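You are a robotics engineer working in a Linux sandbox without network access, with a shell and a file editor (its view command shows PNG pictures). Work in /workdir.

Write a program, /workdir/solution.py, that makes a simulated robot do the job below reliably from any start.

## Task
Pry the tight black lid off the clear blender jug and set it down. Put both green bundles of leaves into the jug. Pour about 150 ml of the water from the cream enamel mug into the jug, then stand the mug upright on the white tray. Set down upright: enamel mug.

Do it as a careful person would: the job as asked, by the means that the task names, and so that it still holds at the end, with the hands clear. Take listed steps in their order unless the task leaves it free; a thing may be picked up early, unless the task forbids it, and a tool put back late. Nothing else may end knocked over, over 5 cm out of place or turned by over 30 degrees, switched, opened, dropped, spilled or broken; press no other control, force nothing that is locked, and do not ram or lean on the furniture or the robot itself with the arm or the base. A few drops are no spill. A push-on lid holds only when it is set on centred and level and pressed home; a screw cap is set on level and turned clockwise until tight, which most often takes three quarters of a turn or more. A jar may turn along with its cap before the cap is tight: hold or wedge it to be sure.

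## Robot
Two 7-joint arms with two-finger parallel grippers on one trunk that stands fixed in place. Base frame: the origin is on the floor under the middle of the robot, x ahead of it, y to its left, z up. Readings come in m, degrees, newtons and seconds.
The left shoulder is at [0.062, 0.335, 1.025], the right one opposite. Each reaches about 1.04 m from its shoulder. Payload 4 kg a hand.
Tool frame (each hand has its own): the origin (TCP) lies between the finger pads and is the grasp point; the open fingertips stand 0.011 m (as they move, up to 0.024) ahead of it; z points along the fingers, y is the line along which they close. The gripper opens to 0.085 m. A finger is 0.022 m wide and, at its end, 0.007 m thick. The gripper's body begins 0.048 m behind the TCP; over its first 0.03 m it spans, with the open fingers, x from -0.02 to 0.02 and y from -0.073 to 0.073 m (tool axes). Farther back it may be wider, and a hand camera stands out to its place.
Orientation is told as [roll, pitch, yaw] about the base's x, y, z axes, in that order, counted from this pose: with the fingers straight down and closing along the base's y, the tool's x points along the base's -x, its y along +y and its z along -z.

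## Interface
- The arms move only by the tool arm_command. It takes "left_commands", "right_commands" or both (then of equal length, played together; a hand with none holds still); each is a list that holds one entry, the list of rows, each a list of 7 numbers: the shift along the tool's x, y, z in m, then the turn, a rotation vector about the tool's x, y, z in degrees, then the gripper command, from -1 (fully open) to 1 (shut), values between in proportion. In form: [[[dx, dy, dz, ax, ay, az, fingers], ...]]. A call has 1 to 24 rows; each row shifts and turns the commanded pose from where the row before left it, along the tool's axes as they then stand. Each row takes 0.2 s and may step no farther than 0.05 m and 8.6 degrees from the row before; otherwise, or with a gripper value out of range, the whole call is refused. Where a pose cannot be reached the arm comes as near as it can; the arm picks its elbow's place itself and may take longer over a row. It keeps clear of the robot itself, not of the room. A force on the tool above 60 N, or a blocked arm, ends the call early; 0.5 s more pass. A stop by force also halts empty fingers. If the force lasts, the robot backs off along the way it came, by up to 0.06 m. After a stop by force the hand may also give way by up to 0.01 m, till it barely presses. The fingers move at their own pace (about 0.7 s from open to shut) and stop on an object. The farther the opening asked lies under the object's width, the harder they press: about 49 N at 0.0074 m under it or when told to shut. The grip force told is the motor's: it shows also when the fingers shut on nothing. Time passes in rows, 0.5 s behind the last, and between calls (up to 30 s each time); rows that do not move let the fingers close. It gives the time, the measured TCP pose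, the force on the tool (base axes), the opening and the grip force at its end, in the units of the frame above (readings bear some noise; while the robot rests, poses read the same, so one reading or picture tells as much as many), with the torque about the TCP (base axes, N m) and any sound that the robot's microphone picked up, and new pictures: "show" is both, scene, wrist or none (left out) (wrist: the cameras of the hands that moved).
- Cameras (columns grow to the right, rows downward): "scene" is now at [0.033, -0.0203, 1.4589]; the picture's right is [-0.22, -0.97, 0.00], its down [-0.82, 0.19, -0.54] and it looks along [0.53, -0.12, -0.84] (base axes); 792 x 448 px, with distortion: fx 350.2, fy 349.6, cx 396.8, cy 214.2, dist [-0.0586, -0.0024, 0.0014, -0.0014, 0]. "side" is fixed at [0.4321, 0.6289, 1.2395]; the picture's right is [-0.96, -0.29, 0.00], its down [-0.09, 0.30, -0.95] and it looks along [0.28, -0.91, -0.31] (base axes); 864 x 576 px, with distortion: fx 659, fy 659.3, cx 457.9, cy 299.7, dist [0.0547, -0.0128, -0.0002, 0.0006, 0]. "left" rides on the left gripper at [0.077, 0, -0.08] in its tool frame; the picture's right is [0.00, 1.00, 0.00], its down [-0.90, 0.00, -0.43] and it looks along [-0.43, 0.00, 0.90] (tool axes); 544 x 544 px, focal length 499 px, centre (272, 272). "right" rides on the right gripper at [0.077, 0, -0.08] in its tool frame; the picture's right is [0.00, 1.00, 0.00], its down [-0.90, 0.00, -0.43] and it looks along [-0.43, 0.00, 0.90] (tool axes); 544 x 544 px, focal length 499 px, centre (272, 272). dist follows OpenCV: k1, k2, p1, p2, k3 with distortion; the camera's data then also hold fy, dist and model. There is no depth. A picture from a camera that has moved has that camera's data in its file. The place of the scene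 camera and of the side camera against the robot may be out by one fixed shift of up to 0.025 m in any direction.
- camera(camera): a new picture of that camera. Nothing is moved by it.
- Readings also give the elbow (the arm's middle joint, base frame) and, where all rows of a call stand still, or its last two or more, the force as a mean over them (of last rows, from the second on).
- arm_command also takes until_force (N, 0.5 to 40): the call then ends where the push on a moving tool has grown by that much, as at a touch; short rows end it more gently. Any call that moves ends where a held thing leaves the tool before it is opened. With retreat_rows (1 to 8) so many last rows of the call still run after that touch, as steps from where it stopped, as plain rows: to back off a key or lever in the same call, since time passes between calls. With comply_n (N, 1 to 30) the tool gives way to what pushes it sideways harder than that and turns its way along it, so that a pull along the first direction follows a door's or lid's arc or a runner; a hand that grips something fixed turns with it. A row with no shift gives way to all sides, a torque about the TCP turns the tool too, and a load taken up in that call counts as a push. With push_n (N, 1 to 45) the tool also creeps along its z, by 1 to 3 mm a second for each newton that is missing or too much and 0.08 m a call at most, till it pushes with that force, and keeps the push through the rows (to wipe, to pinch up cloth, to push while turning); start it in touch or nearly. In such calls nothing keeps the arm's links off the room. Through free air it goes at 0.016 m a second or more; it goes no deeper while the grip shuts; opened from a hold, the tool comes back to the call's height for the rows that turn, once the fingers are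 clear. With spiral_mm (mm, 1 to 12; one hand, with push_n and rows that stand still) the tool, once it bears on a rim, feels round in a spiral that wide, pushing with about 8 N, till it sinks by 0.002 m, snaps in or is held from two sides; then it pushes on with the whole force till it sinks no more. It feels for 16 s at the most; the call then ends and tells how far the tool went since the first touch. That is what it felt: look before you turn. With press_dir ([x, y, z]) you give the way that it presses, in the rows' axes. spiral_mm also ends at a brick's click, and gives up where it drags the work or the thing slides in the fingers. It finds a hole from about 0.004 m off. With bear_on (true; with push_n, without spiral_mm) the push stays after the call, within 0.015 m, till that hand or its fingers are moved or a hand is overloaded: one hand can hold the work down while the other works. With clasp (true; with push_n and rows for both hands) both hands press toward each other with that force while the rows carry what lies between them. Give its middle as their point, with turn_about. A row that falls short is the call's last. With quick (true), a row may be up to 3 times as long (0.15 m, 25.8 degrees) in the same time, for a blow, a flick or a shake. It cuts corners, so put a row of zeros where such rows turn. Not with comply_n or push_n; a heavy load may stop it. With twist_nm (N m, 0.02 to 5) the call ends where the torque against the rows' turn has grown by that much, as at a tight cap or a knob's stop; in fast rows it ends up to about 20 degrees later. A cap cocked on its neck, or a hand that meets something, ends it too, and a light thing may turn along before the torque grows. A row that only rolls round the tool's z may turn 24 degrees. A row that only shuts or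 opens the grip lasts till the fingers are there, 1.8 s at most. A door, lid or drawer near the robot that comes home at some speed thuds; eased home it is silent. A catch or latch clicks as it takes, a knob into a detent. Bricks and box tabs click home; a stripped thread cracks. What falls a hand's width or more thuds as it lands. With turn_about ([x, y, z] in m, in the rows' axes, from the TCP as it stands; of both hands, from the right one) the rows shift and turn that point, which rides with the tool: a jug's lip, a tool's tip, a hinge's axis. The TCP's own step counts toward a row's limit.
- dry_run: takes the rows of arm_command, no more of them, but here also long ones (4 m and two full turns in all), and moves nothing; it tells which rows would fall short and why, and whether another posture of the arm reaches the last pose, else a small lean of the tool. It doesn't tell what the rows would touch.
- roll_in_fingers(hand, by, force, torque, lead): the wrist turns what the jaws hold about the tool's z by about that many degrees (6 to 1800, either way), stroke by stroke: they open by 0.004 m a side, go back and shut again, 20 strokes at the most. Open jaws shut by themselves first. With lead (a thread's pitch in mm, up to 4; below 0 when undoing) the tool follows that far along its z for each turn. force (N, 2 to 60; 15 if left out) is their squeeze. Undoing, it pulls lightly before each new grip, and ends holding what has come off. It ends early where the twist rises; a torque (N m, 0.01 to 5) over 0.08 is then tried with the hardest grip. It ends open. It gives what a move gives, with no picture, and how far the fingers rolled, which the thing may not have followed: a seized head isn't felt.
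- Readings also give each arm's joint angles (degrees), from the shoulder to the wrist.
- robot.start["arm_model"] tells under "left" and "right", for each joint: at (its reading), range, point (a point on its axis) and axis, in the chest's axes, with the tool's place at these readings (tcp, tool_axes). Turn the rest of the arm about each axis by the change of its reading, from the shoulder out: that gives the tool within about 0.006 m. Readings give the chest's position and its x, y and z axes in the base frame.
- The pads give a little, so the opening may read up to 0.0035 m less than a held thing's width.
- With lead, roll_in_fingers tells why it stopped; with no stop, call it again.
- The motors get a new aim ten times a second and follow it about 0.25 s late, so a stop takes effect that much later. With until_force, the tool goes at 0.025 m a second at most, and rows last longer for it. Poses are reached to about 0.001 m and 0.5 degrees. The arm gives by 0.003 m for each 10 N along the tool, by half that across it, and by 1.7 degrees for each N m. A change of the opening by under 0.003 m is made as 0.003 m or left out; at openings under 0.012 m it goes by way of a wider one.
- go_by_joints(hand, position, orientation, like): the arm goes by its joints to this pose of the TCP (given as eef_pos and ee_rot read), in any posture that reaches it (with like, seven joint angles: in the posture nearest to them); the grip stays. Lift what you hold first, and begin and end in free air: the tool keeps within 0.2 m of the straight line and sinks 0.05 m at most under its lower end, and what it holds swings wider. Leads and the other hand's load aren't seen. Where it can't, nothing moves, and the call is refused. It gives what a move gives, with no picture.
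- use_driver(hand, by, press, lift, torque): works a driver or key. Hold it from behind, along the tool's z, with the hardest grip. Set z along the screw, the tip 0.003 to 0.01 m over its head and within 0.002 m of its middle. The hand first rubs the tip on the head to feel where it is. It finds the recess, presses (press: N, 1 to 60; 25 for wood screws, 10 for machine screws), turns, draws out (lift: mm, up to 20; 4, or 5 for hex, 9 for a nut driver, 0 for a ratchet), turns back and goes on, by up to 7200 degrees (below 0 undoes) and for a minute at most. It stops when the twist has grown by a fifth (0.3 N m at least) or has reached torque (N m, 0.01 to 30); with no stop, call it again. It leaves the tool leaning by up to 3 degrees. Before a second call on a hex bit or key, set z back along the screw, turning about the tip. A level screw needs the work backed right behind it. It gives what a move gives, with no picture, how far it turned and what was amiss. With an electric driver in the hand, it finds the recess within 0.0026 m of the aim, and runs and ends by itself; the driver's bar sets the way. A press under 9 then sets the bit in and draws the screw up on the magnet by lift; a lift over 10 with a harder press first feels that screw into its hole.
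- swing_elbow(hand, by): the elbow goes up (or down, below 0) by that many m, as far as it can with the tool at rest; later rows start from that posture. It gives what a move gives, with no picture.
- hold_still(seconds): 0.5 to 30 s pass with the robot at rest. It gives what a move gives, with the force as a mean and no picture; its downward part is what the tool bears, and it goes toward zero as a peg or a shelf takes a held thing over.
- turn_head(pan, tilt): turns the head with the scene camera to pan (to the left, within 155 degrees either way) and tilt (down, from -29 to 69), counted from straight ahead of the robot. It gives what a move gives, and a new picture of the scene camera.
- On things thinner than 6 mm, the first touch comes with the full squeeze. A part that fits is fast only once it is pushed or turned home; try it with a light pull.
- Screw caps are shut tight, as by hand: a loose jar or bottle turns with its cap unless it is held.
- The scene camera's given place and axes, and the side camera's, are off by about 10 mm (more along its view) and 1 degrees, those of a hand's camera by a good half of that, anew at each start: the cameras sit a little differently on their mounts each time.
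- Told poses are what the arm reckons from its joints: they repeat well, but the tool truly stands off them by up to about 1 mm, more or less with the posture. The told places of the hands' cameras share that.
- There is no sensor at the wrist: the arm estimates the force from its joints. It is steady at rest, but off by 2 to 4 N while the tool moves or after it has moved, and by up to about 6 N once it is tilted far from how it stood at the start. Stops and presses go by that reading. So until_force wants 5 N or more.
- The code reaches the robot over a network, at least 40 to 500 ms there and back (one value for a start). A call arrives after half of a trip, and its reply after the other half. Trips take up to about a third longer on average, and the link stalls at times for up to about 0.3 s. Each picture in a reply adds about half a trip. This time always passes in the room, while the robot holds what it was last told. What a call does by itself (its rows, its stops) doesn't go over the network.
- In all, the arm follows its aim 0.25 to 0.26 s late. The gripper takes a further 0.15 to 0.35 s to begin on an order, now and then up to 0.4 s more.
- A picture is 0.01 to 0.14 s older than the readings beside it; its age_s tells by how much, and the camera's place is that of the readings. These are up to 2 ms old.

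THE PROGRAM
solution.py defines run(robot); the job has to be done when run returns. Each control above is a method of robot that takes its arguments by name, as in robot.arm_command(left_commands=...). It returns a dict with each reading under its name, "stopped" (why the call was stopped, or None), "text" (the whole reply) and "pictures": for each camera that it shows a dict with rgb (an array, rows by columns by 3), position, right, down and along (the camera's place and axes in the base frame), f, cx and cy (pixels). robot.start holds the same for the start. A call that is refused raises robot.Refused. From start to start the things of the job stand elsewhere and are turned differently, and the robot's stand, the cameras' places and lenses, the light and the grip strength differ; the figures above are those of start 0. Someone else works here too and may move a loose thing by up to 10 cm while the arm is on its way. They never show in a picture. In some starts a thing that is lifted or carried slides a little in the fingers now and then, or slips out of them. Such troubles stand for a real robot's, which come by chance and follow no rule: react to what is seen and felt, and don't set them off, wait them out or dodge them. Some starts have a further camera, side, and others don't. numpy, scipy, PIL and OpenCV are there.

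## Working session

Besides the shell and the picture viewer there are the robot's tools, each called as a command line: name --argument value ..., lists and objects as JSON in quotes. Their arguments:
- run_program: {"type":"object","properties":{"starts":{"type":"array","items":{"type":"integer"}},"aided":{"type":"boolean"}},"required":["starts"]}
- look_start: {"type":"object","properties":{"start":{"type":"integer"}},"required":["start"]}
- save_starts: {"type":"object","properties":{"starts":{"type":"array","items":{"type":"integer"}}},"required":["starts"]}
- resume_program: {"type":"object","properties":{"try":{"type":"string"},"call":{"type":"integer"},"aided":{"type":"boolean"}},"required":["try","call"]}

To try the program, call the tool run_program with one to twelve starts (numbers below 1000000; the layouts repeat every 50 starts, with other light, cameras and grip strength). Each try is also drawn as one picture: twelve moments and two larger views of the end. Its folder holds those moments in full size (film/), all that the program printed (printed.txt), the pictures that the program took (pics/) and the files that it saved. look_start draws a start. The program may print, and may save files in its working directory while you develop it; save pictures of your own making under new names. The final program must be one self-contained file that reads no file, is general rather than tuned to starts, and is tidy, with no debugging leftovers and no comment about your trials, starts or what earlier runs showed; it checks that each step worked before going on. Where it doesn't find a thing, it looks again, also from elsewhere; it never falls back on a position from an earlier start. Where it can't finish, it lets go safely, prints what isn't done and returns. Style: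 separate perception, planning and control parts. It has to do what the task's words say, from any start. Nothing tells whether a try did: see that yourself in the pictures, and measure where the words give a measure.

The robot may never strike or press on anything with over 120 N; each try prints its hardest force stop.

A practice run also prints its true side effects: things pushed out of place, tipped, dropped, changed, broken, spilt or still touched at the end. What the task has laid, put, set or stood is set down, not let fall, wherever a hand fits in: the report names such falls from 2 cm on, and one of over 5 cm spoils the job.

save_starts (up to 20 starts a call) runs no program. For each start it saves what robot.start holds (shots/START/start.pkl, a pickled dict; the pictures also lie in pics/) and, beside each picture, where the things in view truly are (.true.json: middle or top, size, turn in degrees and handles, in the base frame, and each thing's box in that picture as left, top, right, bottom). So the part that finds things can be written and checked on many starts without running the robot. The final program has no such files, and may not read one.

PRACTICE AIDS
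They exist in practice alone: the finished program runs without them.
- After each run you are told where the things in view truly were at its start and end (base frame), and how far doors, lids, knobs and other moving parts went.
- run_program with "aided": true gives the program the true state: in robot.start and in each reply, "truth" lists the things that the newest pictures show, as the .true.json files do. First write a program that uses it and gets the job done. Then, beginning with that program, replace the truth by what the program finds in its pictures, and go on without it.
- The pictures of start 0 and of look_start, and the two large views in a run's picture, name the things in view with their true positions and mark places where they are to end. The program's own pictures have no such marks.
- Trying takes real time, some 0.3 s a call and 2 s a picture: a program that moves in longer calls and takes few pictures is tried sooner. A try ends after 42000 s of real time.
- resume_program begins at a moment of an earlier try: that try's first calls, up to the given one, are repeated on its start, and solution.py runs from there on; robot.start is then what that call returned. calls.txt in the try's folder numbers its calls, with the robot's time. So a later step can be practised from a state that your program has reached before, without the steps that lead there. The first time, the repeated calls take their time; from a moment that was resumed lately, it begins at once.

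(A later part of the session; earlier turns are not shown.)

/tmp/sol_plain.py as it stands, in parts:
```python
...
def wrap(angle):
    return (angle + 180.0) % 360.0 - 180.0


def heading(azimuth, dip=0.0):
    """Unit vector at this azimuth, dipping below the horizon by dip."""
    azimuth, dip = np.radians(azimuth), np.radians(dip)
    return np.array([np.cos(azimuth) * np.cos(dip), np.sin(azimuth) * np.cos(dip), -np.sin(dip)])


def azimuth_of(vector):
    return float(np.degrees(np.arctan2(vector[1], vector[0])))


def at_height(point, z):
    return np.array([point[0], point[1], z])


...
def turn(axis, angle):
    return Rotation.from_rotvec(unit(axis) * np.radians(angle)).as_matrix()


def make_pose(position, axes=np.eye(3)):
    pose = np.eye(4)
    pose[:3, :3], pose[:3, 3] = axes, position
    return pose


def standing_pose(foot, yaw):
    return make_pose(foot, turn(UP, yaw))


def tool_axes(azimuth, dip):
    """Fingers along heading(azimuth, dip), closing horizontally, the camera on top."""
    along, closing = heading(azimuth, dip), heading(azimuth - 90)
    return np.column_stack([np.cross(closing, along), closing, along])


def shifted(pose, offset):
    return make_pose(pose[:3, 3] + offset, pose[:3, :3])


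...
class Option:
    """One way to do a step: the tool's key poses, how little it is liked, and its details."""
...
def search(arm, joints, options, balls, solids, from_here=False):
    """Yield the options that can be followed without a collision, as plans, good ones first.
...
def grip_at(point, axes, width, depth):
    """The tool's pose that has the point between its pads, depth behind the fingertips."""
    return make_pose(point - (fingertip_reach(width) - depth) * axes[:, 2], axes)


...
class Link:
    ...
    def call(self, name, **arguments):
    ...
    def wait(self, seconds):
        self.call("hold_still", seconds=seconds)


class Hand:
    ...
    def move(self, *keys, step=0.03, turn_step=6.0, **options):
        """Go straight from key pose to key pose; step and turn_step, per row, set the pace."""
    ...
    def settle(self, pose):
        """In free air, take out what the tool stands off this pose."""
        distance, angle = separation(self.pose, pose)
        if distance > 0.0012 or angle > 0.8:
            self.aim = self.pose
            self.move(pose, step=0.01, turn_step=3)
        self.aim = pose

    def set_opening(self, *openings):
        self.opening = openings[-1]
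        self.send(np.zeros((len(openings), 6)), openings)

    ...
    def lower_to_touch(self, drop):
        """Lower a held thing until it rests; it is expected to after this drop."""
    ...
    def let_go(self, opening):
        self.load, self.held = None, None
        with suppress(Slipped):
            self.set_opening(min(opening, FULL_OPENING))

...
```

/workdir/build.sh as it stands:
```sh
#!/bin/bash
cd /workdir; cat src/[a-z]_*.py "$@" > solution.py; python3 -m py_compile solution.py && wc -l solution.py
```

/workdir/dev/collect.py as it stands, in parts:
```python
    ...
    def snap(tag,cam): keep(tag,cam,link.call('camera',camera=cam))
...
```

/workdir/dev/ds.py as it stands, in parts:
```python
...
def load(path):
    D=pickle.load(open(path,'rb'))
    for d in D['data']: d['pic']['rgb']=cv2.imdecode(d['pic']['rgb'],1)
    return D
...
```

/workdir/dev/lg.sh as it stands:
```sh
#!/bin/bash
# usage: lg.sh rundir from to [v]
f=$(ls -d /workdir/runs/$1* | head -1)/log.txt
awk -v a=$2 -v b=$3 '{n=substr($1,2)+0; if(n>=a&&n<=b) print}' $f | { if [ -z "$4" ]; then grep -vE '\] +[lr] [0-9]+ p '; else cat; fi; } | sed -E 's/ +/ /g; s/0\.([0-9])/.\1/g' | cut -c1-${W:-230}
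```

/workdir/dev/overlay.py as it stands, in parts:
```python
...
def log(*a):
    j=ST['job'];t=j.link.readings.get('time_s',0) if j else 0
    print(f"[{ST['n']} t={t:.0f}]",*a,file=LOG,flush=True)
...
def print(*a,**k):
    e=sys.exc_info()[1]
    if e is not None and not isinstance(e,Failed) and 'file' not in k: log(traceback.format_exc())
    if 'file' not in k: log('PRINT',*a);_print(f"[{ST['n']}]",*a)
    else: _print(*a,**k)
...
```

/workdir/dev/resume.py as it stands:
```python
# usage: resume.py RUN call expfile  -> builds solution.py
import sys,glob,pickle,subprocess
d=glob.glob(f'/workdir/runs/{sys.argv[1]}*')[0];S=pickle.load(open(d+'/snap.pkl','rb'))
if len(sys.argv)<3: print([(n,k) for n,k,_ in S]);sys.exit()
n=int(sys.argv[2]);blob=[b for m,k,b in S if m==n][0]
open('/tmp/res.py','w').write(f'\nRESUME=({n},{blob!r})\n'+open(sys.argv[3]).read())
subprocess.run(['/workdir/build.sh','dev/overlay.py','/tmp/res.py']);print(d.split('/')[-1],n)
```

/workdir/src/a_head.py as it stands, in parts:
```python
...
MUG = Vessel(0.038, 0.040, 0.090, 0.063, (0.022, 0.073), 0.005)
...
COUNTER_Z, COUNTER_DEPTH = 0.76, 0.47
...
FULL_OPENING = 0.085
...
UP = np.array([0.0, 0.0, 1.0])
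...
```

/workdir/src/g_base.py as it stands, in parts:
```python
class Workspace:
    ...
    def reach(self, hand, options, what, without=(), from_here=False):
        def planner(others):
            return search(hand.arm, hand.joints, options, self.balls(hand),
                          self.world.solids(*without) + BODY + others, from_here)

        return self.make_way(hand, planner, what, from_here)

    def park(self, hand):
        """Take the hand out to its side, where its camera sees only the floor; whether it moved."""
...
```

```bash
cd /workdir; W=200 bash dev/lg.sh 044_start2 167 172 v;  W=200 bash dev/lg.sh 044_start2 193 222 v | grep -v find_ ; grep -n "def fit_held_mug" -A75 src/c_perc.py
```

```text
[167 t=353] travel [left, the mug] -> plan c=4.12 [P(.590,.115,.839 x@24 z@24/15), P(.665,.148,.817 x@24 z@24/15)] q=[ 53. 61. 0. 109. -79. -73. 10.] None cpu .8
[168 t=353] find_rim [view168, MUG, [.6684 .1496 .76 ]] -> [[.6706 .1509 .76 ], .7913]
[169 t=354] l 1 p [.5927 .1156 .8389] F [.6, -1.0, .5] open .0850 gap .0847 .1 
[170 t=358] l 17 p [.6677 .1497 .8168] F [1.2, -.2, -.2] open .0850 gap .0847 .1 
[171 t=359] l 1 p [.6676 .1498 .8167] F [1.2, .7, .1] open .0735 gap .0744 1.2 
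[171 t=359] PRINT pour_water: the fingers did not close on the mug
[171 t=359] == recover
[194 t=424] l 1 p [.5995 .105 .8387] F [-.2, -.8, -.2] open .0850 gap .0851 .0 
[195 t=428] l 17 p [.6687 .1495 .8165] F [.1, -1.1, .8] open .0850 gap .0851 .1 
[196 t=430] l 1 p [.6685 .1492 .8169] F [.3, -.5, 2.0] open .0735 gap .0777 19.8 
[197 t=431] TRUTH enamel cup [.686 .151 .825 0. 0. ]
[197 t=431] l 5 p [.669 .1492 .8364] F [.7, -1.6, -4.6] open .0735 gap .0777 19.5 
[199 t=434] fit_held_mug [view199, P(.672,.151,.780 x@1 z@-58/-90)] -> [P(.673,.151,.781 x@1 z@-58/-90), .7233]
[199 t=434] measure_water [] -> 19.6 cpu .1
[199 t=434] reach pour plan c=3.16 [P(.669,.149,.837 x@32 z@32/15), P(.669,.149,1.071 x@32 z@32/15), P(.630,-.349,1.071 x@-31 z@-30/15), P(.621,-.355,1.083 x@10 z@-38/24), P(.621,-.355,1.058 x@19 z@-5
[200 t=441] TRUTH enamel cup [ .677 .029 1.058 -15. 0. ]
[200 t=441] l 24 p [.6596 .0312 1.0698] F [.9, .7, -4.4] open .0735 gap .0777 19.2 
[201 t=446] TRUTH enamel cup [ .642 -.333 1.058 -59. 0. ]
[201 t=446] l 24 p [ .6316 -.32 1.0698] F [-.3, -.1, -3.4] open .0735 gap .0777 19.8 
[202 t=448] TRUTH enamel cup [ .64 -.363 1.059 -62. 0. ]
[202 t=448] l 2 p [ .63 -.3488 1.0708] F [-1.3, .0, -4.8] open .0735 gap .0777 19.8 
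[204 t=451] fit_held_mug [view204, P(.634,-.352,1.015 x@-61 z@-69/-90)] -> [P(.634,-.353,1.015 x@-61 z@-69/-90), .7759]
[204 t=451] measure_water [] -> 188.9 cpu .1
[204 t=451] == tip_mug
[206 t=457] TRUTH enamel cup [ .622 -.373 1.051 -60. 49. ]
[206 t=457] l 24 p [ .6194 -.3544 1.0589] F [-.8, -.7, -4.3] open .0735 gap .0777 19.7 
[207 t=462] TRUTH enamel cup [ .624 -.372 1.052 -59. 63. ]
[207 t=462] l 24 p [ .6229 -.3517 1.0569] F [-1.2, .0, -4.6] open .0735 gap .0777 19.6 
[208 t=467] TRUTH enamel cup [ .629 -.37 1.052 -56. 76. ]
[208 t=467] l 23 p [ .6281 -.3485 1.0563] F [-1.9, .4, -3.1] open .0735 gap .0768 18.6 
[210 t=476] TRUTH enamel cup [ .643 -.362 1.056 -57. 1. ]
[210 t=476] l 16 p [ .6293 -.3473 1.0692] F [-1.5, -1.0, -3.7] open .0735 gap .0757 17.7 
[212 t=478] fit_held_mug [view212, P(.634,-.352,1.014 x@-61 z@165/-89)] -> [P(.637,-.354,1.013 x@-61 z@165/-89), .7579]
[212 t=478] measure_water [] -> 33.18 cpu .2
[212 t=478] PRINT Poured about 157 ml.
[212 t=478] == stand_mug
[212 t=478] reach the tray plan c=.81 [P(.629,-.347,1.071 x@-31 z@-30/16), P(.629,-.347,1.071 x@-31 z@-30/16), P(.739,-.033,1.071 x@-31 z@-30/17), P(.739,-.033,.833 x@-31 z@-30/17), P(.681,.000,.854 x
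[213 t=484] TRUTH enamel cup [ .751 -.048 1.057 -57. 2. ]
[213 t=484] l 24 p [ .7387 -.0331 1.0706] F [-.1, .4, -4.2] open .0735 gap .0757 17.5 
[214 t=486] travel [right, a place to look from] -> plan c=.55 [P(.526,-.369,1.050 x@45 z@45/24)] q=[-42. 22. 0. 118. -76. 71. 137.] None cpu .0
[216 t=491] TRUTH enamel cup [ .744 -.043 .81 -61. 1. ]
[216 t=491] l 20 p [ .7411 -.0331 .8608] F [-1.8, .8, 1.0] open .0735 gap .0772 12.3 stopped in row 18 (left hand): the held thing left the tool; the commanded pose is now the measured one 
[216 t=491] PRINT stand_mug: it slipped out of the fingers
[216 t=491] == recover
[217 t=492] == put_back
[218 t=497] TRUTH enamel cup [.68 .148 .815 2. 1. ] draining tray [ .695 .003 0. -164. 0. ]
[218 t=497] l 23 p [.6686 .1495 .8664] F [.5, -1.4, -1.2] open .0735 gap .0772 2.9 
[219 t=499] TRUTH enamel cup [.68 .147 .809 2. 1. ]
[219 t=499] l 12 p [.6692 .1485 .8603] F [.6, -.5, .8] open .0735 gap .0772 21.3 stopped in row 4 (left hand): the force on the tool changed by as much as was asked; the commanded pose now lies on the
[220 t=500] l 22 p [.6691 .1486 .8603] F [.9, -.6, 1.1] open .0735 gap .0772 2.8 stopped in row 5 (left hand): the force on the tool changed by as much as was asked; the commanded pose now lies on the
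[221 t=501] l 1 p [.669 .1497 .8602] F [.6, -.6, .4] open .0850 gap .0851 .2 
[222 t=503] l 6 p [.611 .113 .8788] F [.8, -.1, -.6] open .0850 gap .0851 .0 
[222 t=503] == stand_mug
338:def fit_held_mug(view, expected):
339-    """The mug's pose where it has slid in the fingers, by its rounded lip, and how clearly that shows.
340-
341-    The lip is brighter than the mug's inside, and stands out stretch by stretch from the background."""
342-    bead, angles, axes = MUG.wall / 2, np.arange(0, 360, 5), expected[:3, :3]
343-    line = transform(expected, circle(MUG.rim_r - bead, MUG.height - bead, angles))
344-    outward = unit(np.cross(line - view.eye, circle(1, 0, angles + 90) @ axes.T))
345-
346-    def score(spread):
347-        def both_sides(slides):
348-            lip = line + (slides @ axes.T)[:, None]
349-            outer, inner = (view.contrast(lip + (bead - spread) * side, lip + (bead + spread) * side, 0.1)
350-                            for side in (outward, -outward))
351-            return (np.abs(outer.reshape(len(slides), 12, -1).mean(axis=2)).mean(axis=1) + inner.mean(axis=1)) / 2
352-
353-        return both_sides
354-
355-    slide, _ = best_of(score(0.0014), grid(*[ticks(0, 0.009, 0.0015)] * 2, ticks(-0.008, 0.016, 0.002)))
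356-    for spread in (0.0008, 0.0004):
357-        slide, clarity = climb(score(spread), slide, [spread / 2, spread / 2, spread], 2)
358-    return shifted(expected, axes @ slide), clarity
359-
360-
361-def find_water(view, mug):
362-    """Millilitres in the held mug, by the bluish water's edge; the mug's pose; how clearly that shows.
363-
364-    The water's middle also tells how far the mug has swung between the fingers."""
365-    lip, swing_axis = transform(mug, MUG.height * UP[None])[0], view.pose[:3, 0]
366-    blueness = np.log(view.rgb[..., 2] / view.rgb[..., 0])
367-    outward = circle(1, 0, azimuth_of(lip - view.eye) + np.arange(-135, 136, 3))
368-
369-    def score(spread):
370-        def edge(trials):
371-            swings = Rotation.from_rotvec(trials[:, 1:] * swing_axis, degrees=True)
372-            middles = (lip - (MUG.height - trials[:, :1]) * swings.apply(mug[:3, 2]))[:, None]
373-            clarity = view.contrast(middles + (MUG_BORE - spread) * outward,
374-                                    middles + (MUG_BORE + spread) * outward, 0.04, blueness).mean(axis=1)
375-            return clarity * (1 - (trials[:, 1] / 25) ** 2)
376-
377-        return edge
378-
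379-    guess, _ = best_of(score(0.0008), grid(np.arange(0, MUG.height - 0.01, 0.0008), ticks(0, 10, 0.5)))
380-    (level, swing), clarity = climb(score(0.0004), guess, [0.0004, 0.2], 2)
381-    axes = turn(swing_axis, swing) @ mug[:3, :3]
382-    return (1e6 * np.pi * MUG_BORE ** 2 * (level - MUG_FLOOR), make_pose(lip - MUG.height * axes[:, 2], axes),
383-            clarity)
```

```bash
cd /workdir; grep -H "left the tool" runs/*/log.txt | sed -E 's/ +/ /g' | cut -c1-170; echo; ls runs/044_start2; ls runs | wc -l; grep -H "did not close" runs/0[2-4]*/log.txt | sed -E 's/ +/ /g' | cut -c1-170
```

```text
runs/016_start0/log.txt:[119 t=237] go_by_joints stopped (left hand): the held thing left the tool; the commanded pose is now the measured one thud
runs/016_start0/log.txt:[119 t=237] PRINT load_bundle: stopped (left hand): the held thing left the tool; the commanded pose is now the measured one
runs/016_start16/log.txt:[139 t=278] l 1 p [ 0.6191 -0.0046 0.7922] F [-0.3, 0.2, 1.9] open 0.0432 gap 0.0432 0.0 stopped in row 1 (left hand): the held thing left the to
runs/016_start16/log.txt:[161 t=312] l 11 p [ 0.6227 -0.005 0.823 ] F [1.2, 1.6, 0.6] open 0.0388 gap 0.0423 0.1 stopped in row 4 (left hand): the held thing left the too
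runs/016_start16/log.txt:[179 t=342] l 11 p [ 0.6053 -0.072 0.8045] F [-0.7, -0.4, -0.1] open 0.0400 gap 0.0403 0.1 stopped in row 2 (left hand): the held thing left the 
runs/016_start2/log.txt:[160 t=344] l 1 p [0.6333 0.1069 0.7895] F [1.9, -1.4, 0.9] open 0.0432 gap 0.044 2.4 stopped in row 1 (left hand): the held thing left the tool; 
runs/016_start4/log.txt:[150 t=314] l 12 p [0.8231 0.0897 0.8202] F [-0.3, -0.6, 0.8] open 0.0420 gap 0.0415 0.1 stopped in row 3 (left hand): the held thing left the too
runs/016_start4/log.txt:[174 t=363] l 12 p [0.8236 0.0874 0.8217] F [1.8, 0.1, 1.0] open 0.0422 gap 0.042 0.1 stopped in row 3 (left hand): the held thing left the tool; 
runs/016_start4/log.txt:[201 t=424] go_by_joints stopped (left hand): the held thing left the tool; the commanded pose is now the measured one None
runs/016_start4/log.txt:[201 t=424] PRINT load_bundle: stopped (left hand): the held thing left the tool; the commanded pose is now the measured one
runs/025_start2/log.txt:[44 t=85] r 3 p [ 0.8512 -0.4871 1.0103] F [1.0, -1.8, 0.6] open 0.0270 gap 0.0273 0.1 stopped in row 3 (right hand): the held thing left the tool
runs/028_start0/log.txt:[220 t=507] l 4 p [0.6159 0.0688 0.8791] F [-0.9, -0.2, 2.4] open 0.0660 gap 0.0636 0.1 stopped in row 4 (left hand): the held thing left the tool
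runs/028_start14/log.txt:[100 t=202] l 2 p [ 0.8004 -0.0444 0.7987] F [0.7, -1.9, -0.4] open 0.0463 gap 0.056 0.0 stopped in row 2 (left hand): the held thing left the to
runs/028_start8/log.txt:[109 t=208] go_by_joints stopped (left hand): the held thing left the tool; the commanded pose is now the measured one thud, thud
runs/028_start8/log.txt:[109 t=208] PRINT load_bundle: stopped (left hand): the held thing left the tool; the commanded pose is now the measured one
runs/029_start2/log.txt:[48 t=91] r 8 p [ 0.851 -0.4869 1.0294] F [0.2, 0.2, 1.6] open 0.0270 gap 0.0273 0.1 stopped in row 6 (right hand): the held thing left the tool; 
runs/044_start2/log.txt:[105 t=202] l 2 p [ 0.7227 -0.0613 0.7934] F [1.1, -0.8, 1.8] open 0.0455 gap 0.0444 7.6 stopped in row 2 (left hand): the held thing left the too
runs/044_start2/log.txt:[216 t=491] l 20 p [ 0.7411 -0.0331 0.8608] F [-1.8, 0.8, 1.0] open 0.0735 gap 0.0772 12.3 stopped in row 18 (left hand): the held thing left the 
runs/044_start21/log.txt:[112 t=201] l 2 p [ 0.7522 -0.0932 0.7931] F [2.8, 1.9, 2.0] open 0.0463 gap 0.0454 5.2 stopped in row 2 (left hand): the held thing left the too
runs/044_start3/log.txt:[126 t=238] l 2 p [ 0.6615 -0.0244 0.7927] F [-0.3, 4.3, 0.7] open 0.0455 gap 0.0479 0.0 stopped in row 2 (left hand): the held thing left the too

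calls.txt
film
film.png
log.txt
pics
printed.txt
rec.pkl
snap.pkl
solution.py
100
runs/027_start4/log.txt:[149 t=319] PRINT pour_water: the fingers did not close on the mug
runs/027_start4/log.txt:[164 t=351] PRINT pour_water: the fingers did not close on the mug
runs/027_start4/log.txt:[179 t=383] PRINT pour_water: the fingers did not close on the mug
runs/029_start0/log.txt:[159 t=354] PRINT pour_water: the fingers did not close on the mug
runs/044_start2/log.txt:[171 t=359] PRINT pour_water: the fingers did not close on the mug
runs/044_start2/log.txt:[250 t=576] PRINT return_jug: the fingers did not close on the jug
runs/044_start2/log.txt:[263 t=598] PRINT return_jug: the fingers did not close on the jug
runs/044_start5/log.txt:[143 t=314] PRINT pour_water: the fingers did not close on the mug
```

```bash
cd /workdir; grep -H -B1 "did not close" runs/0[2-4]*/log.txt | grep -v PRINT | sed -E 's/ +/ /g' | cut -c1-190; echo; for f in runs/0[2-4]*/log.txt; do grep -H -m1 "l 1 p.*open 0.0735" $f; done | sed -E 's/ +/ /g' | awk '{print $1,$(NF-2),$(NF-1),$NF}' | sed 's/runs.//; s/.log.txt:\S*//' | column -c 200
```

```text
runs/027_start4/log.txt-[149 t=319] l 1 p [0.7846 0.2687 0.8241] F [1.3, -0.1, 4.7] open 0.0670 gap 0.0744 35.6 
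--
runs/027_start4/log.txt-[164 t=351] l 1 p [0.7846 0.2683 0.8239] F [1.4, 1.8, 2.8] open 0.0670 gap 0.0744 35.7 
--
runs/027_start4/log.txt-[179 t=383] l 1 p [0.7841 0.2675 0.8237] F [0.0, 1.1, 3.4] open 0.0670 gap 0.0739 31.9 
--
runs/029_start0/log.txt-[159 t=354] l 1 p [0.6081 0.067 0.8259] F [0.0, -1.4, 3.1] open 0.0735 gap 0.0747 1.8 
--
runs/044_start2/log.txt-[171 t=359] l 1 p [0.6676 0.1498 0.8167] F [1.2, 0.7, 0.1] open 0.0735 gap 0.0744 1.2 
--
runs/044_start2/log.txt-[250 t=576] r 1 p [ 0.6528 -0.2795 0.9464] F [1.1, 1.6, 1.4] open 0.0000 gap 0.0084 39.9 
--
runs/044_start2/log.txt-[263 t=598] r 1 p [ 0.65 -0.2817 0.9462] F [1.5, 2.1, 0.8] open 0.0000 gap 0.0084 39.7 
--
runs/044_start5/log.txt-[143 t=314] l 1 p [0.8184 0.2893 0.817 ] F [-0.3, -0.9, 1.0] open 0.0735 gap 0.0748 3.2 
bash: column: command not found
```

```bash
cd /workdir; cat > dev/grips.py <<'E'
import re,glob,sys
rows=[]
for f in sorted(glob.glob('/workdir/runs/0[2-9]*/log.txt')):
    yaw=None;pend=None;cur=None
    for l in open(f):
        m=re.search(r'enamel cup \[([^\]]*)\]',l)
        if m:
            v=[float(x) for x in m.group(1).split()]
            if pend is None: yaw=v[3];mz=v[2];mx,my=v[:2]
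        m=re.search(r'travel \[left, the mug\].*P\(([-.\d]+),([-.\d]+),([-.\d]+) x@\S+ z@(-?\d+)/(\d+)\)\]',l)
        if m: pend=(int(m.group(4)),int(m.group(5)));continue
        m=re.search(r' l 1 p \[([^\]]*)\].*open (0.0735|0.0670|0.0660) gap (\S+) (\S+)',l)
        if m and pend:
            import numpy as np
            p=np.array([float(x) for x in m.group(1).split()]);ax=np.array([mx,my])-0.014*np.array([np.cos(np.radians(yaw)),np.sin(np.radians(yaw))])
            h=np.array([np.cos(np.radians(pend[0])),np.sin(np.radians(pend[0]))]);d=ax-p[:2]
            rows.append(((pend[0]-yaw)%180,pend[1],m.group(2),m.group(3),m.group(4),round(1000*d@h,1),round(1000*(h[0]*d[1]-h[1]*d[0]),1),round(p[2]-mz+.045,3),f.split('/')[-2]));pend=None
for r in sorted(rows): print(*r)
E
python3 dev/grips.py
```

```text
AttributeError: 'NoneType' object has no attribute 'radians'

The above exception was the direct cause of the following exception:

Traceback (most recent call last):
  File "/workdir/dev/grips.py", line 15, in <module>
    p=np.array([float(x) for x in m.group(1).split()]);ax=np.array([mx,my])-0.014*np.array([np.cos(np.radians(yaw)),np.sin(np.radians(yaw))])
                                                                                                   ~~~~~~~~~~^^^^^
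TypeError: loop of ufunc does not support argument 0 of type NoneType which has no callable radians method
```

```bash
cd /workdir; sed -i 's/if m and pend:/if m and pend and yaw is not None:/' dev/grips.py; python3 dev/grips.py
```

```text
2.0 45 0.0735 0.0801 38.6 1.1 -0.1 0.066 029_start0
4.0 45 0.0660 0.0795 48.5 1.8 -0.2 0.069 028_start0
10.0 45 0.0660 0.0783 49.0 0.9 -0.0 0.069 028_start0
12.0 30 0.0660 0.078 46.0 4.5 -0.1 0.069 028_start4
12.0 30 0.0735 0.0772 19.0 0.1 2.7 0.067 044_start6
15.0 30 0.0660 0.076 38.8 2.1 3.8 0.071 028_start14
16.0 15 0.0735 0.0759 18.3 1.4 1.0 0.057 044_start3
17.0 30 0.0660 0.076 37.3 -0.7 -0.9 0.07 028_start8
19.0 15 0.0660 0.0741 41.9 2.9 3.8 0.067 028_start14
20.0 15 0.0735 0.0748 3.2 4.9 -0.1 0.057 044_start5
20.0 30 0.0670 0.0739 31.9 4.7 1.5 0.064 027_start4
20.0 30 0.0670 0.0744 35.6 5.6 0.5 0.064 027_start4
20.0 30 0.0670 0.0744 35.7 5.2 0.7 0.064 027_start4
24.0 15 0.0735 0.0744 1.2 3.1 1.0 0.057 044_start2
25.0 30 0.0660 0.0744 47.4 0.5 0.3 0.07 028_start0
26.0 30 0.0735 0.0747 1.8 2.3 0.6 0.066 029_start0
28.0 15 0.0735 0.076 19.1 4.6 0.7 0.057 044_start5
28.0 30 0.0660 0.0759 43.5 1.4 -0.2 0.07 028_start0
32.0 15 0.0735 0.0777 18.9 0.7 0.2 0.057 044_start18
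32.0 15 0.0735 0.0777 19.8 2.8 1.6 0.057 044_start2
33.0 15 0.0735 0.0774 19.5 3.1 -0.7 0.057 044_start21
56.0 30 0.0735 0.0783 22.3 1.5 -0.4 0.065 029_start18
129.0 15 0.0735 0.0794 26.2 2.3 1.4 0.057 044_start1
139.0 15 0.0735 0.0796 27.4 5.5 1.1 0.057 044_start15
151.0 30 0.0660 0.0768 40.5 -2.1 -0.5 0.07 028_start8
157.0 30 0.0660 0.074 40.4 0.3 -0.0 0.069 028_start8
171.0 30 0.0735 0.0789 22.8 5.5 0.2 0.066 029_start15
176.0 15 0.0735 0.0796 22.8 6.0 1.2 0.057 044_start5
```

```bash
cd /workdir; grep -E "open 0.066|the mug\]|PRINT|enamel" runs/028_start0/log.txt | sed -E 's/ +/ /g; s/0\.([0-9])/.\1/g' | cut -c1-170 | sed -n 1,75p
```

```text
[0 t=0] TRUTH blender jug [ .616 -.455 .853 -33. 0. ] bundle [ .804 .024 .787 -176. 17. ] bundle [ .806 -.036 .783 -168. 35. ] enamel cup [ .596 .069 .805 178. 0. ] drain
[160 t=339] travel [left, the mug] -> plan c=1.28 [P(.528,.055,.850 x@8 z@8/45), P(.610,.067,.828 x@8 z@8/45)] q=[ 51. 39. 0. 116. -86. -37. 37.] None cpu 1.9
[164 t=346] l 1 p [.6091 .0684 .8286] F [-3.2, -1.3, 1.1] open .0660 gap .0783 49.0 
[165 t=348] TRUTH enamel cup [ .596 .069 .825 178. 0. ]
[165 t=348] l 5 p [.6092 .0684 .8482] F [-1.8, -.1, -.6] open .0660 gap .0783 48.9 
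[168 t=358] TRUTH enamel cup [ .586 -.07 1.019 154. 8. ]
[168 t=358] l 24 p [ .5972 -.0763 1.0458] F [1.0, .5, .6] open .0660 gap .0741 48.1 
[169 t=360] TRUTH enamel cup [ .578 -.226 1.015 141. 17. ]
[169 t=360] l 11 p [ .5837 -.2358 1.0461] F [-1.5, .2, .6] open .0660 gap .0741 47.9 
[173 t=369] TRUTH enamel cup [ .57 -.243 1.017 152. 28. ]
[173 t=369] l 24 p [ .584 -.2366 1.0465] F [-2.1, 1.1, 2.2] open .0660 gap .0741 48.2 
[174 t=375] TRUTH enamel cup [ .569 -.244 1.009 155. 39. ]
[174 t=375] l 24 p [ .5875 -.2326 1.0336] F [-1.3, .4, 2.2] open .0660 gap .0741 47.9 
[175 t=380] TRUTH enamel cup [ .57 -.243 1.01 158. 52. ]
[175 t=380] l 24 p [ .592 -.2282 1.0285] F [-.5, .3, 2.1] open .0660 gap .0741 47.6 
[176 t=386] TRUTH enamel cup [ .574 -.239 1.012 160. 65. ]
[176 t=386] l 24 p [ .5982 -.2204 1.0237] F [-1.1, .8, 1.7] open .0660 gap .0741 48.1 
[177 t=388] TRUTH enamel cup [ .575 -.237 1.012 160. 69. ]
[177 t=388] l 8 p [ .5999 -.2181 1.0223] F [-.7, .3, 1.3] open .0660 gap .0741 47.3 
[179 t=395] TRUTH enamel cup [ .583 -.228 1.022 139. 25. ]
[179 t=395] l 16 p [ .5839 -.2368 1.0531] F [-.4, 1.3, 1.0] open .0660 gap .0741 47.6 
[183 t=404] TRUTH enamel cup [ .567 -.246 1.008 155. 34. ]
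[183 t=404] l 24 p [ .5842 -.2351 1.0395] F [-1.4, 2.3, 2.8] open .0660 gap .0741 47.7 
[184 t=410] TRUTH enamel cup [ .566 -.247 1.005 158. 45. ]
[184 t=410] l 24 p [ .5883 -.2303 1.0305] F [-1.6, .7, 1.7] open .0660 gap .0741 47.7 
[185 t=415] TRUTH enamel cup [ .568 -.245 1.008 160. 58. ]
[185 t=415] l 24 p [ .5934 -.2245 1.0261] F [-1.1, .4, 2.3] open .0660 gap .0741 47.5 
[186 t=420] TRUTH enamel cup [ .572 -.241 1.012 162. 71. ]
[186 t=420] l 24 p [ .5996 -.2174 1.0209] F [-1.5, 2.0, 1.4] open .0660 gap .0741 47.7 
[187 t=424] TRUTH enamel cup [ .575 -.236 1.008 162. 80. ]
[187 t=424] l 16 p [ .6035 -.2117 1.0114] F [-1.9, -.8, 2.6] open .0660 gap .0741 47.3 
[189 t=433] TRUTH enamel cup [ .572 -.239 1.026 148. 22. ]
[189 t=433] l 24 p [ .5822 -.2373 1.0628] F [-2.4, .1, 2.5] open .0660 gap .0741 47.6 
[190 t=435] TRUTH enamel cup [ .582 -.227 1.016 138. 26. ]
[190 t=435] l 7 p [ .5829 -.236 1.0524] F [-1.6, .7, 3.1] open .0660 gap .0741 47.2 
[192 t=437] PRINT pour_water: the water's level does not show
[194 t=445] TRUTH enamel cup [ .596 .072 .986 165. 9. ]
[194 t=445] l 24 p [.6112 .0686 1.0237] F [-1.8, .5, .9] open .0660 gap .0741 47.1 
[195 t=448] TRUTH enamel cup [ .594 .072 .84 165. 9. ]
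[195 t=448] l 10 p [.6097 .0688 .8777] F [-.7, .7, 1.7] open .0660 gap .0741 46.4 
[196 t=451] TRUTH enamel cup [ .594 .072 .808 165. 8. ]
[196 t=451] l 12 p [.6096 .0683 .845 ] F [-1.0, 1.2, -.3] open .0660 gap .0741 46.6 stopped in row 12 (left hand): the force on the tool changed by as much as was asked; 
[197 t=452] l 22 p [.61 .0683 .8447] F [-1.6, .0, 1.9] open .0660 gap .0741 47.5 stopped in row 4 (left hand): the force on the tool changed by as much as was asked; the 
[198 t=453] TRUTH enamel cup [ .602 .073 .805 163. 0. ]
[211 t=492] travel [left, the mug] -> plan c=1.48 [P(.534,.056,.853 x@8 z@8/30), P(.615,.067,.831 x@8 z@8/30)] q=[ 56. 47. 0. 121. -72. -55. 14.] None cpu 4.6
[215 t=499] l 1 p [.6149 .0685 .8298] F [-1.7, -2.0, 2.9] open .0660 gap .0744 47.4 
[216 t=501] TRUTH enamel cup [ .603 .073 .825 164. 0. ]
[216 t=501] l 5 p [.6142 .0686 .85 ] F [-1.8, 1.3, -.9] open .0660 gap .0744 47.8 
[218 t=503] PRINT pour_water: the water's level does not show
[220 t=507] TRUTH enamel cup [ .617 .074 .805 160. 0. ]
[220 t=507] l 4 p [.6159 .0688 .8791] F [-.9, -.2, 2.4] open .0660 gap .0636 .1 stopped in row 4 (left hand): the held thing left the tool; the commanded pose is now the 
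[236 t=555] travel [left, the mug] -> plan c=1.50 [P(.549,.093,.850 x@-16 z@-16/45), P(.628,.070,.828 x@-16 z@-16/45)] q=[ 32. 35. -0. 129. -24. -29. 10.] None cpu 6.4
[240 t=561] l 1 p [.6285 .0699 .8287] F [-3.3, .7, 2.2] open .0660 gap .0795 48.5 
[241 t=563] TRUTH enamel cup [ .617 .074 .825 160. 0. ]
[241 t=563] l 5 p [.6285 .0698 .8485] F [-1.2, 1.2, .6] open .0660 gap .0795 48.9 
[243 t=565] PRINT pour_water: the water's level does not show
[245 t=569] TRUTH enamel cup [ .617 .074 .855 160. 0. ]
[245 t=569] l 5 p [.6283 .0698 .879 ] F [-4.1, -.5, 1.9] open .0660 gap .0795 48.7 
[246 t=572] TRUTH enamel cup [ .616 .075 .811 160. 0. ]
[246 t=572] l 12 p [.6275 .0702 .8344] F [-1.4, .1, 1.9] open .0660 gap .0795 49.0 
[247 t=574] TRUTH enamel cup [ .617 .074 .805 160. 0. ]
[247 t=574] l 22 p [.6282 .0697 .8286] F [-1.1, -.2, 4.5] open .0660 gap .0795 48.6 stopped in row 8 (left hand): the force on the tool changed by as much as was asked; t
[262 t=617] travel [left, the mug] -> plan c=1.44 [P(.547,.058,.853 x@8 z@8/30), P(.629,.070,.831 x@8 z@8/30)] q=[ 54. 47. 0. 120. -70. -54. 15.] None cpu 7.9
[266 t=624] l 1 p [.6287 .0692 .8303] F [-1.4, .0, 3.9] open .0660 gap .0759 43.5 
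[267 t=626] TRUTH enamel cup [ .618 .075 .825 161. 0. ]
[267 t=626] l 5 p [.6296 .0696 .8499] F [-.8, -.1, .4] open .0660 gap .0759 43.7 
[270 t=635] TRUTH enamel cup [ .608 -.035 1.021 131. 3. ]
[270 t=635] l 24 p [ .6151 -.0454 1.047 ] F [-1.3, .7, 4.3] open .0660 gap .0759 43.1 
[271 t=639] TRUTH enamel cup [ .601 -.184 1.021 92. 7. ]
[271 t=639] l 13 p [ .5984 -.1953 1.0476] F [-1.3, .7, 3.9] open .0660 gap .0759 43.4 
[275 t=648] TRUTH enamel cup [ .602 -.177 1.025 111. 66. ]
[275 t=648] l 24 p [ .5958 -.2047 1.0236] F [-2.0, -1.0, 1.1] open .0660 gap .0759 43.3 
[276 t=653] TRUTH enamel cup [ .599 -.187 1.028 134. 80. ]
[276 t=653] l 24 p [ .5932 -.213 1.0199] F [-.1, -.1, -.4] open .0660 gap .0759 43.3 
[277 t=655] TRUTH enamel cup [ .598 -.189 1.029 141. 83. ]
```

```bash
cd /workdir; cat > dev/x_grip.py <<'E'
def experiment(job):
    hand,world=job.left,job.world;ST['verbose']=0
    def truth():
        r=hand.link.call('camera',camera='left')
        t=[t for t in r['truth'] if 'enamel' in t['name']][0]
        return np.array([*t['centre'],t['yaw'],t['tilt']])
    job.park(job.right)
    for dip,rel,op in [(d,r,o) for d in (15,30,45) for r in (45,33,22.5) for o in (.072,.066)]:
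      try:
        t=truth() if hand.pose[2,3]<0.9 else np.array([*(world.mug[:3,3]+.014*world.mug[:3,0]),azimuth_of(world.mug[:3,0]),0])
        world.mug=mug=standing_pose(at_height(t[:3]-.014*heading(t[3]),COUNTER_Z),t[3])
        opts=[]
        for azimuth in [a for a in t[3]+rel+np.arange(-180,181,45) if -60<a<70]:
            under=(0.0475-MUG.rim_r*np.cos(np.radians(dip)))/np.sin(np.radians(dip))
            pose=grip_at(mug[:3,3]+(MUG.height-under)*UP,tool_axes(azimuth,dip),0.079,0.010)
            opts.append(Option([shifted(pose,-0.085*heading(azimuth,dip)),pose],abs(azimuth-20)/100))
        hand.set_opening(FULL_OPENING)
        hover,grip=job.reach(hand,opts,'mug',('mug wall','mug inside','bundles')).keys
        hand.settle(hover);hand.move(grip,step=0.008);hand.set_opening(op);g0=(hand.gap,hand.squeeze)
        t0=truth();p0=hand.pose
        up=shifted(grip,0.22*UP);side=make_pose(up[:3,3]+[0,-0.25,0],turn(UP,-40)@up[:3,:3])
        tipped=side@make_pose([0,0,0],turn(UP,35))
        hand.move(shifted(grip,0.02*UP),step=0.005);hand.move(up,side,step=0.015,turn_step=3);job.link.wait(4)
        t1=truth()
        hand.move(tipped,step=0.01,turn_step=2);job.link.wait(8);hand.move(side,up,shifted(grip,0.02*UP),step=0.015,turn_step=3)
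        t2=truth();g1=(hand.gap,hand.squeeze)
        log('TRIAL',dip,rel,op,g0,g1,'tilt',t1[4],t2[4],'yaw',wrap(t2[3]-t0[3]),'d',((t2-t0)[:3]-(hand.pose-p0)[:3,3]).round(3))
        hand.lower_to_touch(0.02);hand.let_go(FULL_OPENING);hand.move(hover,step=0.01)
      except Failed as e:
        log('TRIAL',dip,rel,op,e);hand.let_go(FULL_OPENING)
E
python3 dev/resume.py 044_start2 163 dev/x_grip.py; sed -n 160,166p runs/044_start2/calls.txt | cut -c1-100
```

```text
160 325.7 s camera
161 327.2 s arm_command
162 330.0 s go_by_joints
163 330.1 s camera
164 333.0 s arm_command
165 346.0 s go_by_joints
166 350.4 s go_by_jointsTraceback (most recent call last):
  File "/workdir/dev/resume.py", line 5, in <module>
    n=int(sys.argv[2]);blob=[b for m,k,b in S if m==n][0]
                            ~~~~~~~~~~~~~~~~~~~~~~~~~~^^^
IndexError: list index out of range
```

```bash
cd /workdir; python3 dev/resume.py 044_start2; python3 - <<'E'
import pickle
S=pickle.load(open('/workdir/runs/044_start2/snap.pkl','rb'));print(len(S))
E
grep -n "cpu total\|CRASH" runs/044_start2/log.txt; ls -la runs/044_start2/; ls -d runs/044_start2*
```

```text
[(0, 'survey'), (34, 'pry_lid'), (36, 'carry_jug'), (40, 'recover'), (41, 'pry_lid'), (44, 'carry_jug'), (80, 'set_lid_down'), (95, 'load_bundle'), (103, 'take_bundle'), (116, 'insert_bundle'), (133, 'load_bundle'), (141, 'take_bundle'), (153, 'insert_bundle'), (175, 'pour_water'), (178, 'take_mug'), (194, 'tip_mug'), (202, 'stand_mug'), (214, 'return_jug'), (217, 'carry_jug')]
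28
359:[290 t=656] cpu total 49.918532235
total 23268
drwxr-xr-x   4 agent agent     4096 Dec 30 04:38 .
drwxr-xr-x 102 agent agent     4096 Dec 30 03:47 ..
-rw-r--r--   1 agent agent     6607 Jan  1  1970 calls.txt
drwxr-xr-x   2 agent agent     4096 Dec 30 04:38 film
-rw-r--r--   1 agent agent  1372739 Jan  1  1970 film.png
-rw-r--r--   1 agent agent    39102 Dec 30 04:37 log.txt
drwxr-xr-x   2 agent agent     4096 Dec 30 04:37 pics
-rw-r--r--   1 agent agent      255 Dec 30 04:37 printed.txt
-rw-r--r--   1 agent agent 19512706 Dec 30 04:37 rec.pkl
-rw-r--r--   1 agent agent  2747464 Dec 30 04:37 snap.pkl
-rw-r--r--   1 agent agent   113651 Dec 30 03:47 solution.py
runs/044_start2
runs/044_start21
```

```bash
cd /workdir; sed -i "s/d=glob.glob(f'\/workdir\/runs\/{sys.argv\[1\]}\*')\[0\]/d=sorted(glob.glob(f'\/workdir\/runs\/{sys.argv[1]}*'))[0]/" dev/resume.py; python3 dev/resume.py 044_start2 163 dev/x_grip.py
```

```text
2436 solution.py
044_start2 163
```

resume_program --try "044_start2" --call 163 --aided true

```text
start 2: the program ran to its end; ended at 841 s after 222 calls; force stops 0; side effects: spilled 6 ml or g; blender jug was pushed out of place; something was spilt; picture: runs/045_start2/film.png
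truly, at the start (base frame, m): blender jug middle [0.857, -0.468, 0.853], turned 91.0 degrees; pandan bundle middle [0.732, 0.008, 0.787], turned -163.0 degrees; pandan bundle middle [0.747, -0.05, 0.783], turned -155.0 degrees; enamel cup middle [0.684, 0.152, 0.805], turned 0.0 degrees; draining tray top [0.772, -0.123, 0.764], turned -163.0 degrees
truly, at the end (base frame, m): blender jug middle [0.639, -0.316, 0.853], turned 113.0 degrees; pandan bundle middle [0.643, -0.365, 0.899], turned -167.0 degrees; pandan bundle middle [0.651, -0.325, 0.843], turned 139.0 degrees; enamel cup middle [0.715, 0.181, 0.805], turned -6.0 degrees; draining tray top [0.772, -0.123, 0.764], turned -163.0 degrees; wooden tray middle [0.811, 0.311, 0.795], turned -1.0 degrees; draining tray middle [0.772, -0.123, 0.768], turned -163.0 degrees; sideboard top drawer middle [0.744, -0.075, 0.587], slid to 0.0 (shut 0.0, open 0.28); oven heat dial middle [0.635, -1.078, 1.03], turned to 0.0 degrees (shut 0.0, open 270.0); oven door middle [0.658, -0.796, 0.981], turned to -0.0 degrees (shut 0.0, open 88.0)
truly, parts that move: oven door turns from 0 (shut) to 88 (open) degrees: 0 at the start, 0 to 0 on the way, -0 at the end; oven heat dial turns from 0 (shut) to 270 (open) degrees: 0 at the start, 0 to 0 on the way, 0 at the end; waffle maker lid turns from 0 (shut) to 95 (open) degrees: -0 at the start, -0 to -0 on the way, -0 at the end; blender rotor turns from 0 (shut) to 360 (open) degrees: 0 at the start, -7.4 to 0 on the way, -7.4 at the end; oven socket switch turns from -7 (shut) to 7 (open) degrees: 7 at the start, 7 to 7 on the way, 7 at the end; waffle maker socket switch turns from -7 (shut) to 7 (open) degrees: -7 at the start, -7 to -7 on the way, -7 at the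 end; sideboard top drawer slides from 0 (shut) to 280 (open) mm: 0 at the start, 0 to 0 on the way, 0 at the end; sideboard middle drawer slides from 0 (shut) to 280 (open) mm: 0 at the start, 0 to 0 on the way, 0 at the end
```

```bash
cd /workdir; grep -E "TRIAL|PRINT|Traceback|Error" runs/045_start2/log.txt | sed -E 's/ +/ /g' | cut -c1-200
```

```text
[182 t=394] TRIAL 15 45 0.072 (0.0801, 39.2) (0.0796, 39.0) tilt 0.0 0.0 yaw -3.0 d [-0.002 -0.002 -0.004]
[195 t=412] TRIAL 15 45 0.066 it slipped out of the fingers
[198 t=414] TRIAL 15 33 0.072 the left arm has no way to mug
[201 t=416] TRIAL 15 33 0.066 the left arm has no way to mug
[220 t=464] TRIAL 15 22.5 0.072 (0.0739, 18.9) (0.0739, 19.4) tilt 3.0 2.0 yaw 0.0 d [-0. 0.001 -0.005]
[240 t=515] TRIAL 15 22.5 0.066 (0.0739, 39.0) (0.0739, 39.6) tilt 0.0 0.0 yaw 0.0 d [-0.001 -0. 0. ]
[262 t=570] TRIAL 30 45 0.072 (0.0801, 39.0) (0.0796, 37.1) tilt 0.0 1.0 yaw -3.0 d [-0.002 -0.003 -0.005]
[282 t=620] TRIAL 30 45 0.066 (0.0801, 39.6) (0.0801, 40.1) tilt 0.0 0.0 yaw 0.0 d [ 0. -0. -0.]
[288 t=629] TRIAL 30 33 0.072 the left arm has no way to mug
[291 t=630] TRIAL 30 33 0.066 the left arm has no way to mug
[308 t=676] TRIAL 30 22.5 0.072 (0.0739, 18.9) (0.0739, 19.5) tilt 0.0 5.0 yaw 0.0 d [ 0.001 0.002 -0.001]
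[328 t=726] TRIAL 30 22.5 0.066 (0.0739, 39.3) (0.0739, 39.1) tilt 2.0 2.0 yaw 0.0 d [ 0.002 0.004 -0.007]
[334 t=734] TRIAL 45 45 0.072 the left arm has no way to mug
[337 t=736] TRIAL 45 45 0.066 the left arm has no way to mug
[340 t=738] TRIAL 45 33 0.072 the left arm has no way to mug
[343 t=739] TRIAL 45 33 0.066 the left arm has no way to mug
[360 t=783] TRIAL 45 22.5 0.072 (0.0739, 19.7) (0.0739, 19.4) tilt 0.0 1.0 yaw 0.0 d [ 0. 0. -0.003]
[381 t=835] TRIAL 45 22.5 0.066 (0.0739, 39.3) (0.0739, 38.9) tilt 1.0 1.0 yaw 0.0 d [ 0.001 0.003 -0.006]
```

```bash
cd /workdir; W=200 bash dev/lg.sh 045_start2 182 204 v; sed -n 20,36p runs/045_start2/calls.txt | cut -c1-100 | head -3
```

```text
[182 t=394] TRIAL 15 45 .072 (.0801, 39.2) (.0796, 39.0) tilt .0 .0 yaw -3.0 d [-.002 -.002 -.004]
[183 t=396] TRUTH enamel cup [ .684 .149 .807 -3. 0. ]
[190 t=405] travel [left, mug] -> plan c=.67 [P(.606,.093,.839 x@42 z@42/15), P(.667,.148,.817 x@42 z@42/15)] q=[ 68. 69. 27. 84. 59. 62. -142.] None cpu .0
[194 t=410] TRUTH enamel cup [ .683 .15 .824 -4. 0. ]
[195 t=412] TRUTH enamel cup [ .708 .176 .805 -1. 0. ]
[195 t=412] TRIAL 15 45 .066 it slipped out of the fingers
[198 t=414] TRIAL 15 33 .072 the left arm has no way to mug
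[201 t=416] TRIAL 15 33 .066 the left arm has no way to mug
20 37.7 s go_by_joints
21 41.4 s go_by_joints
22 41.5 s camera
```

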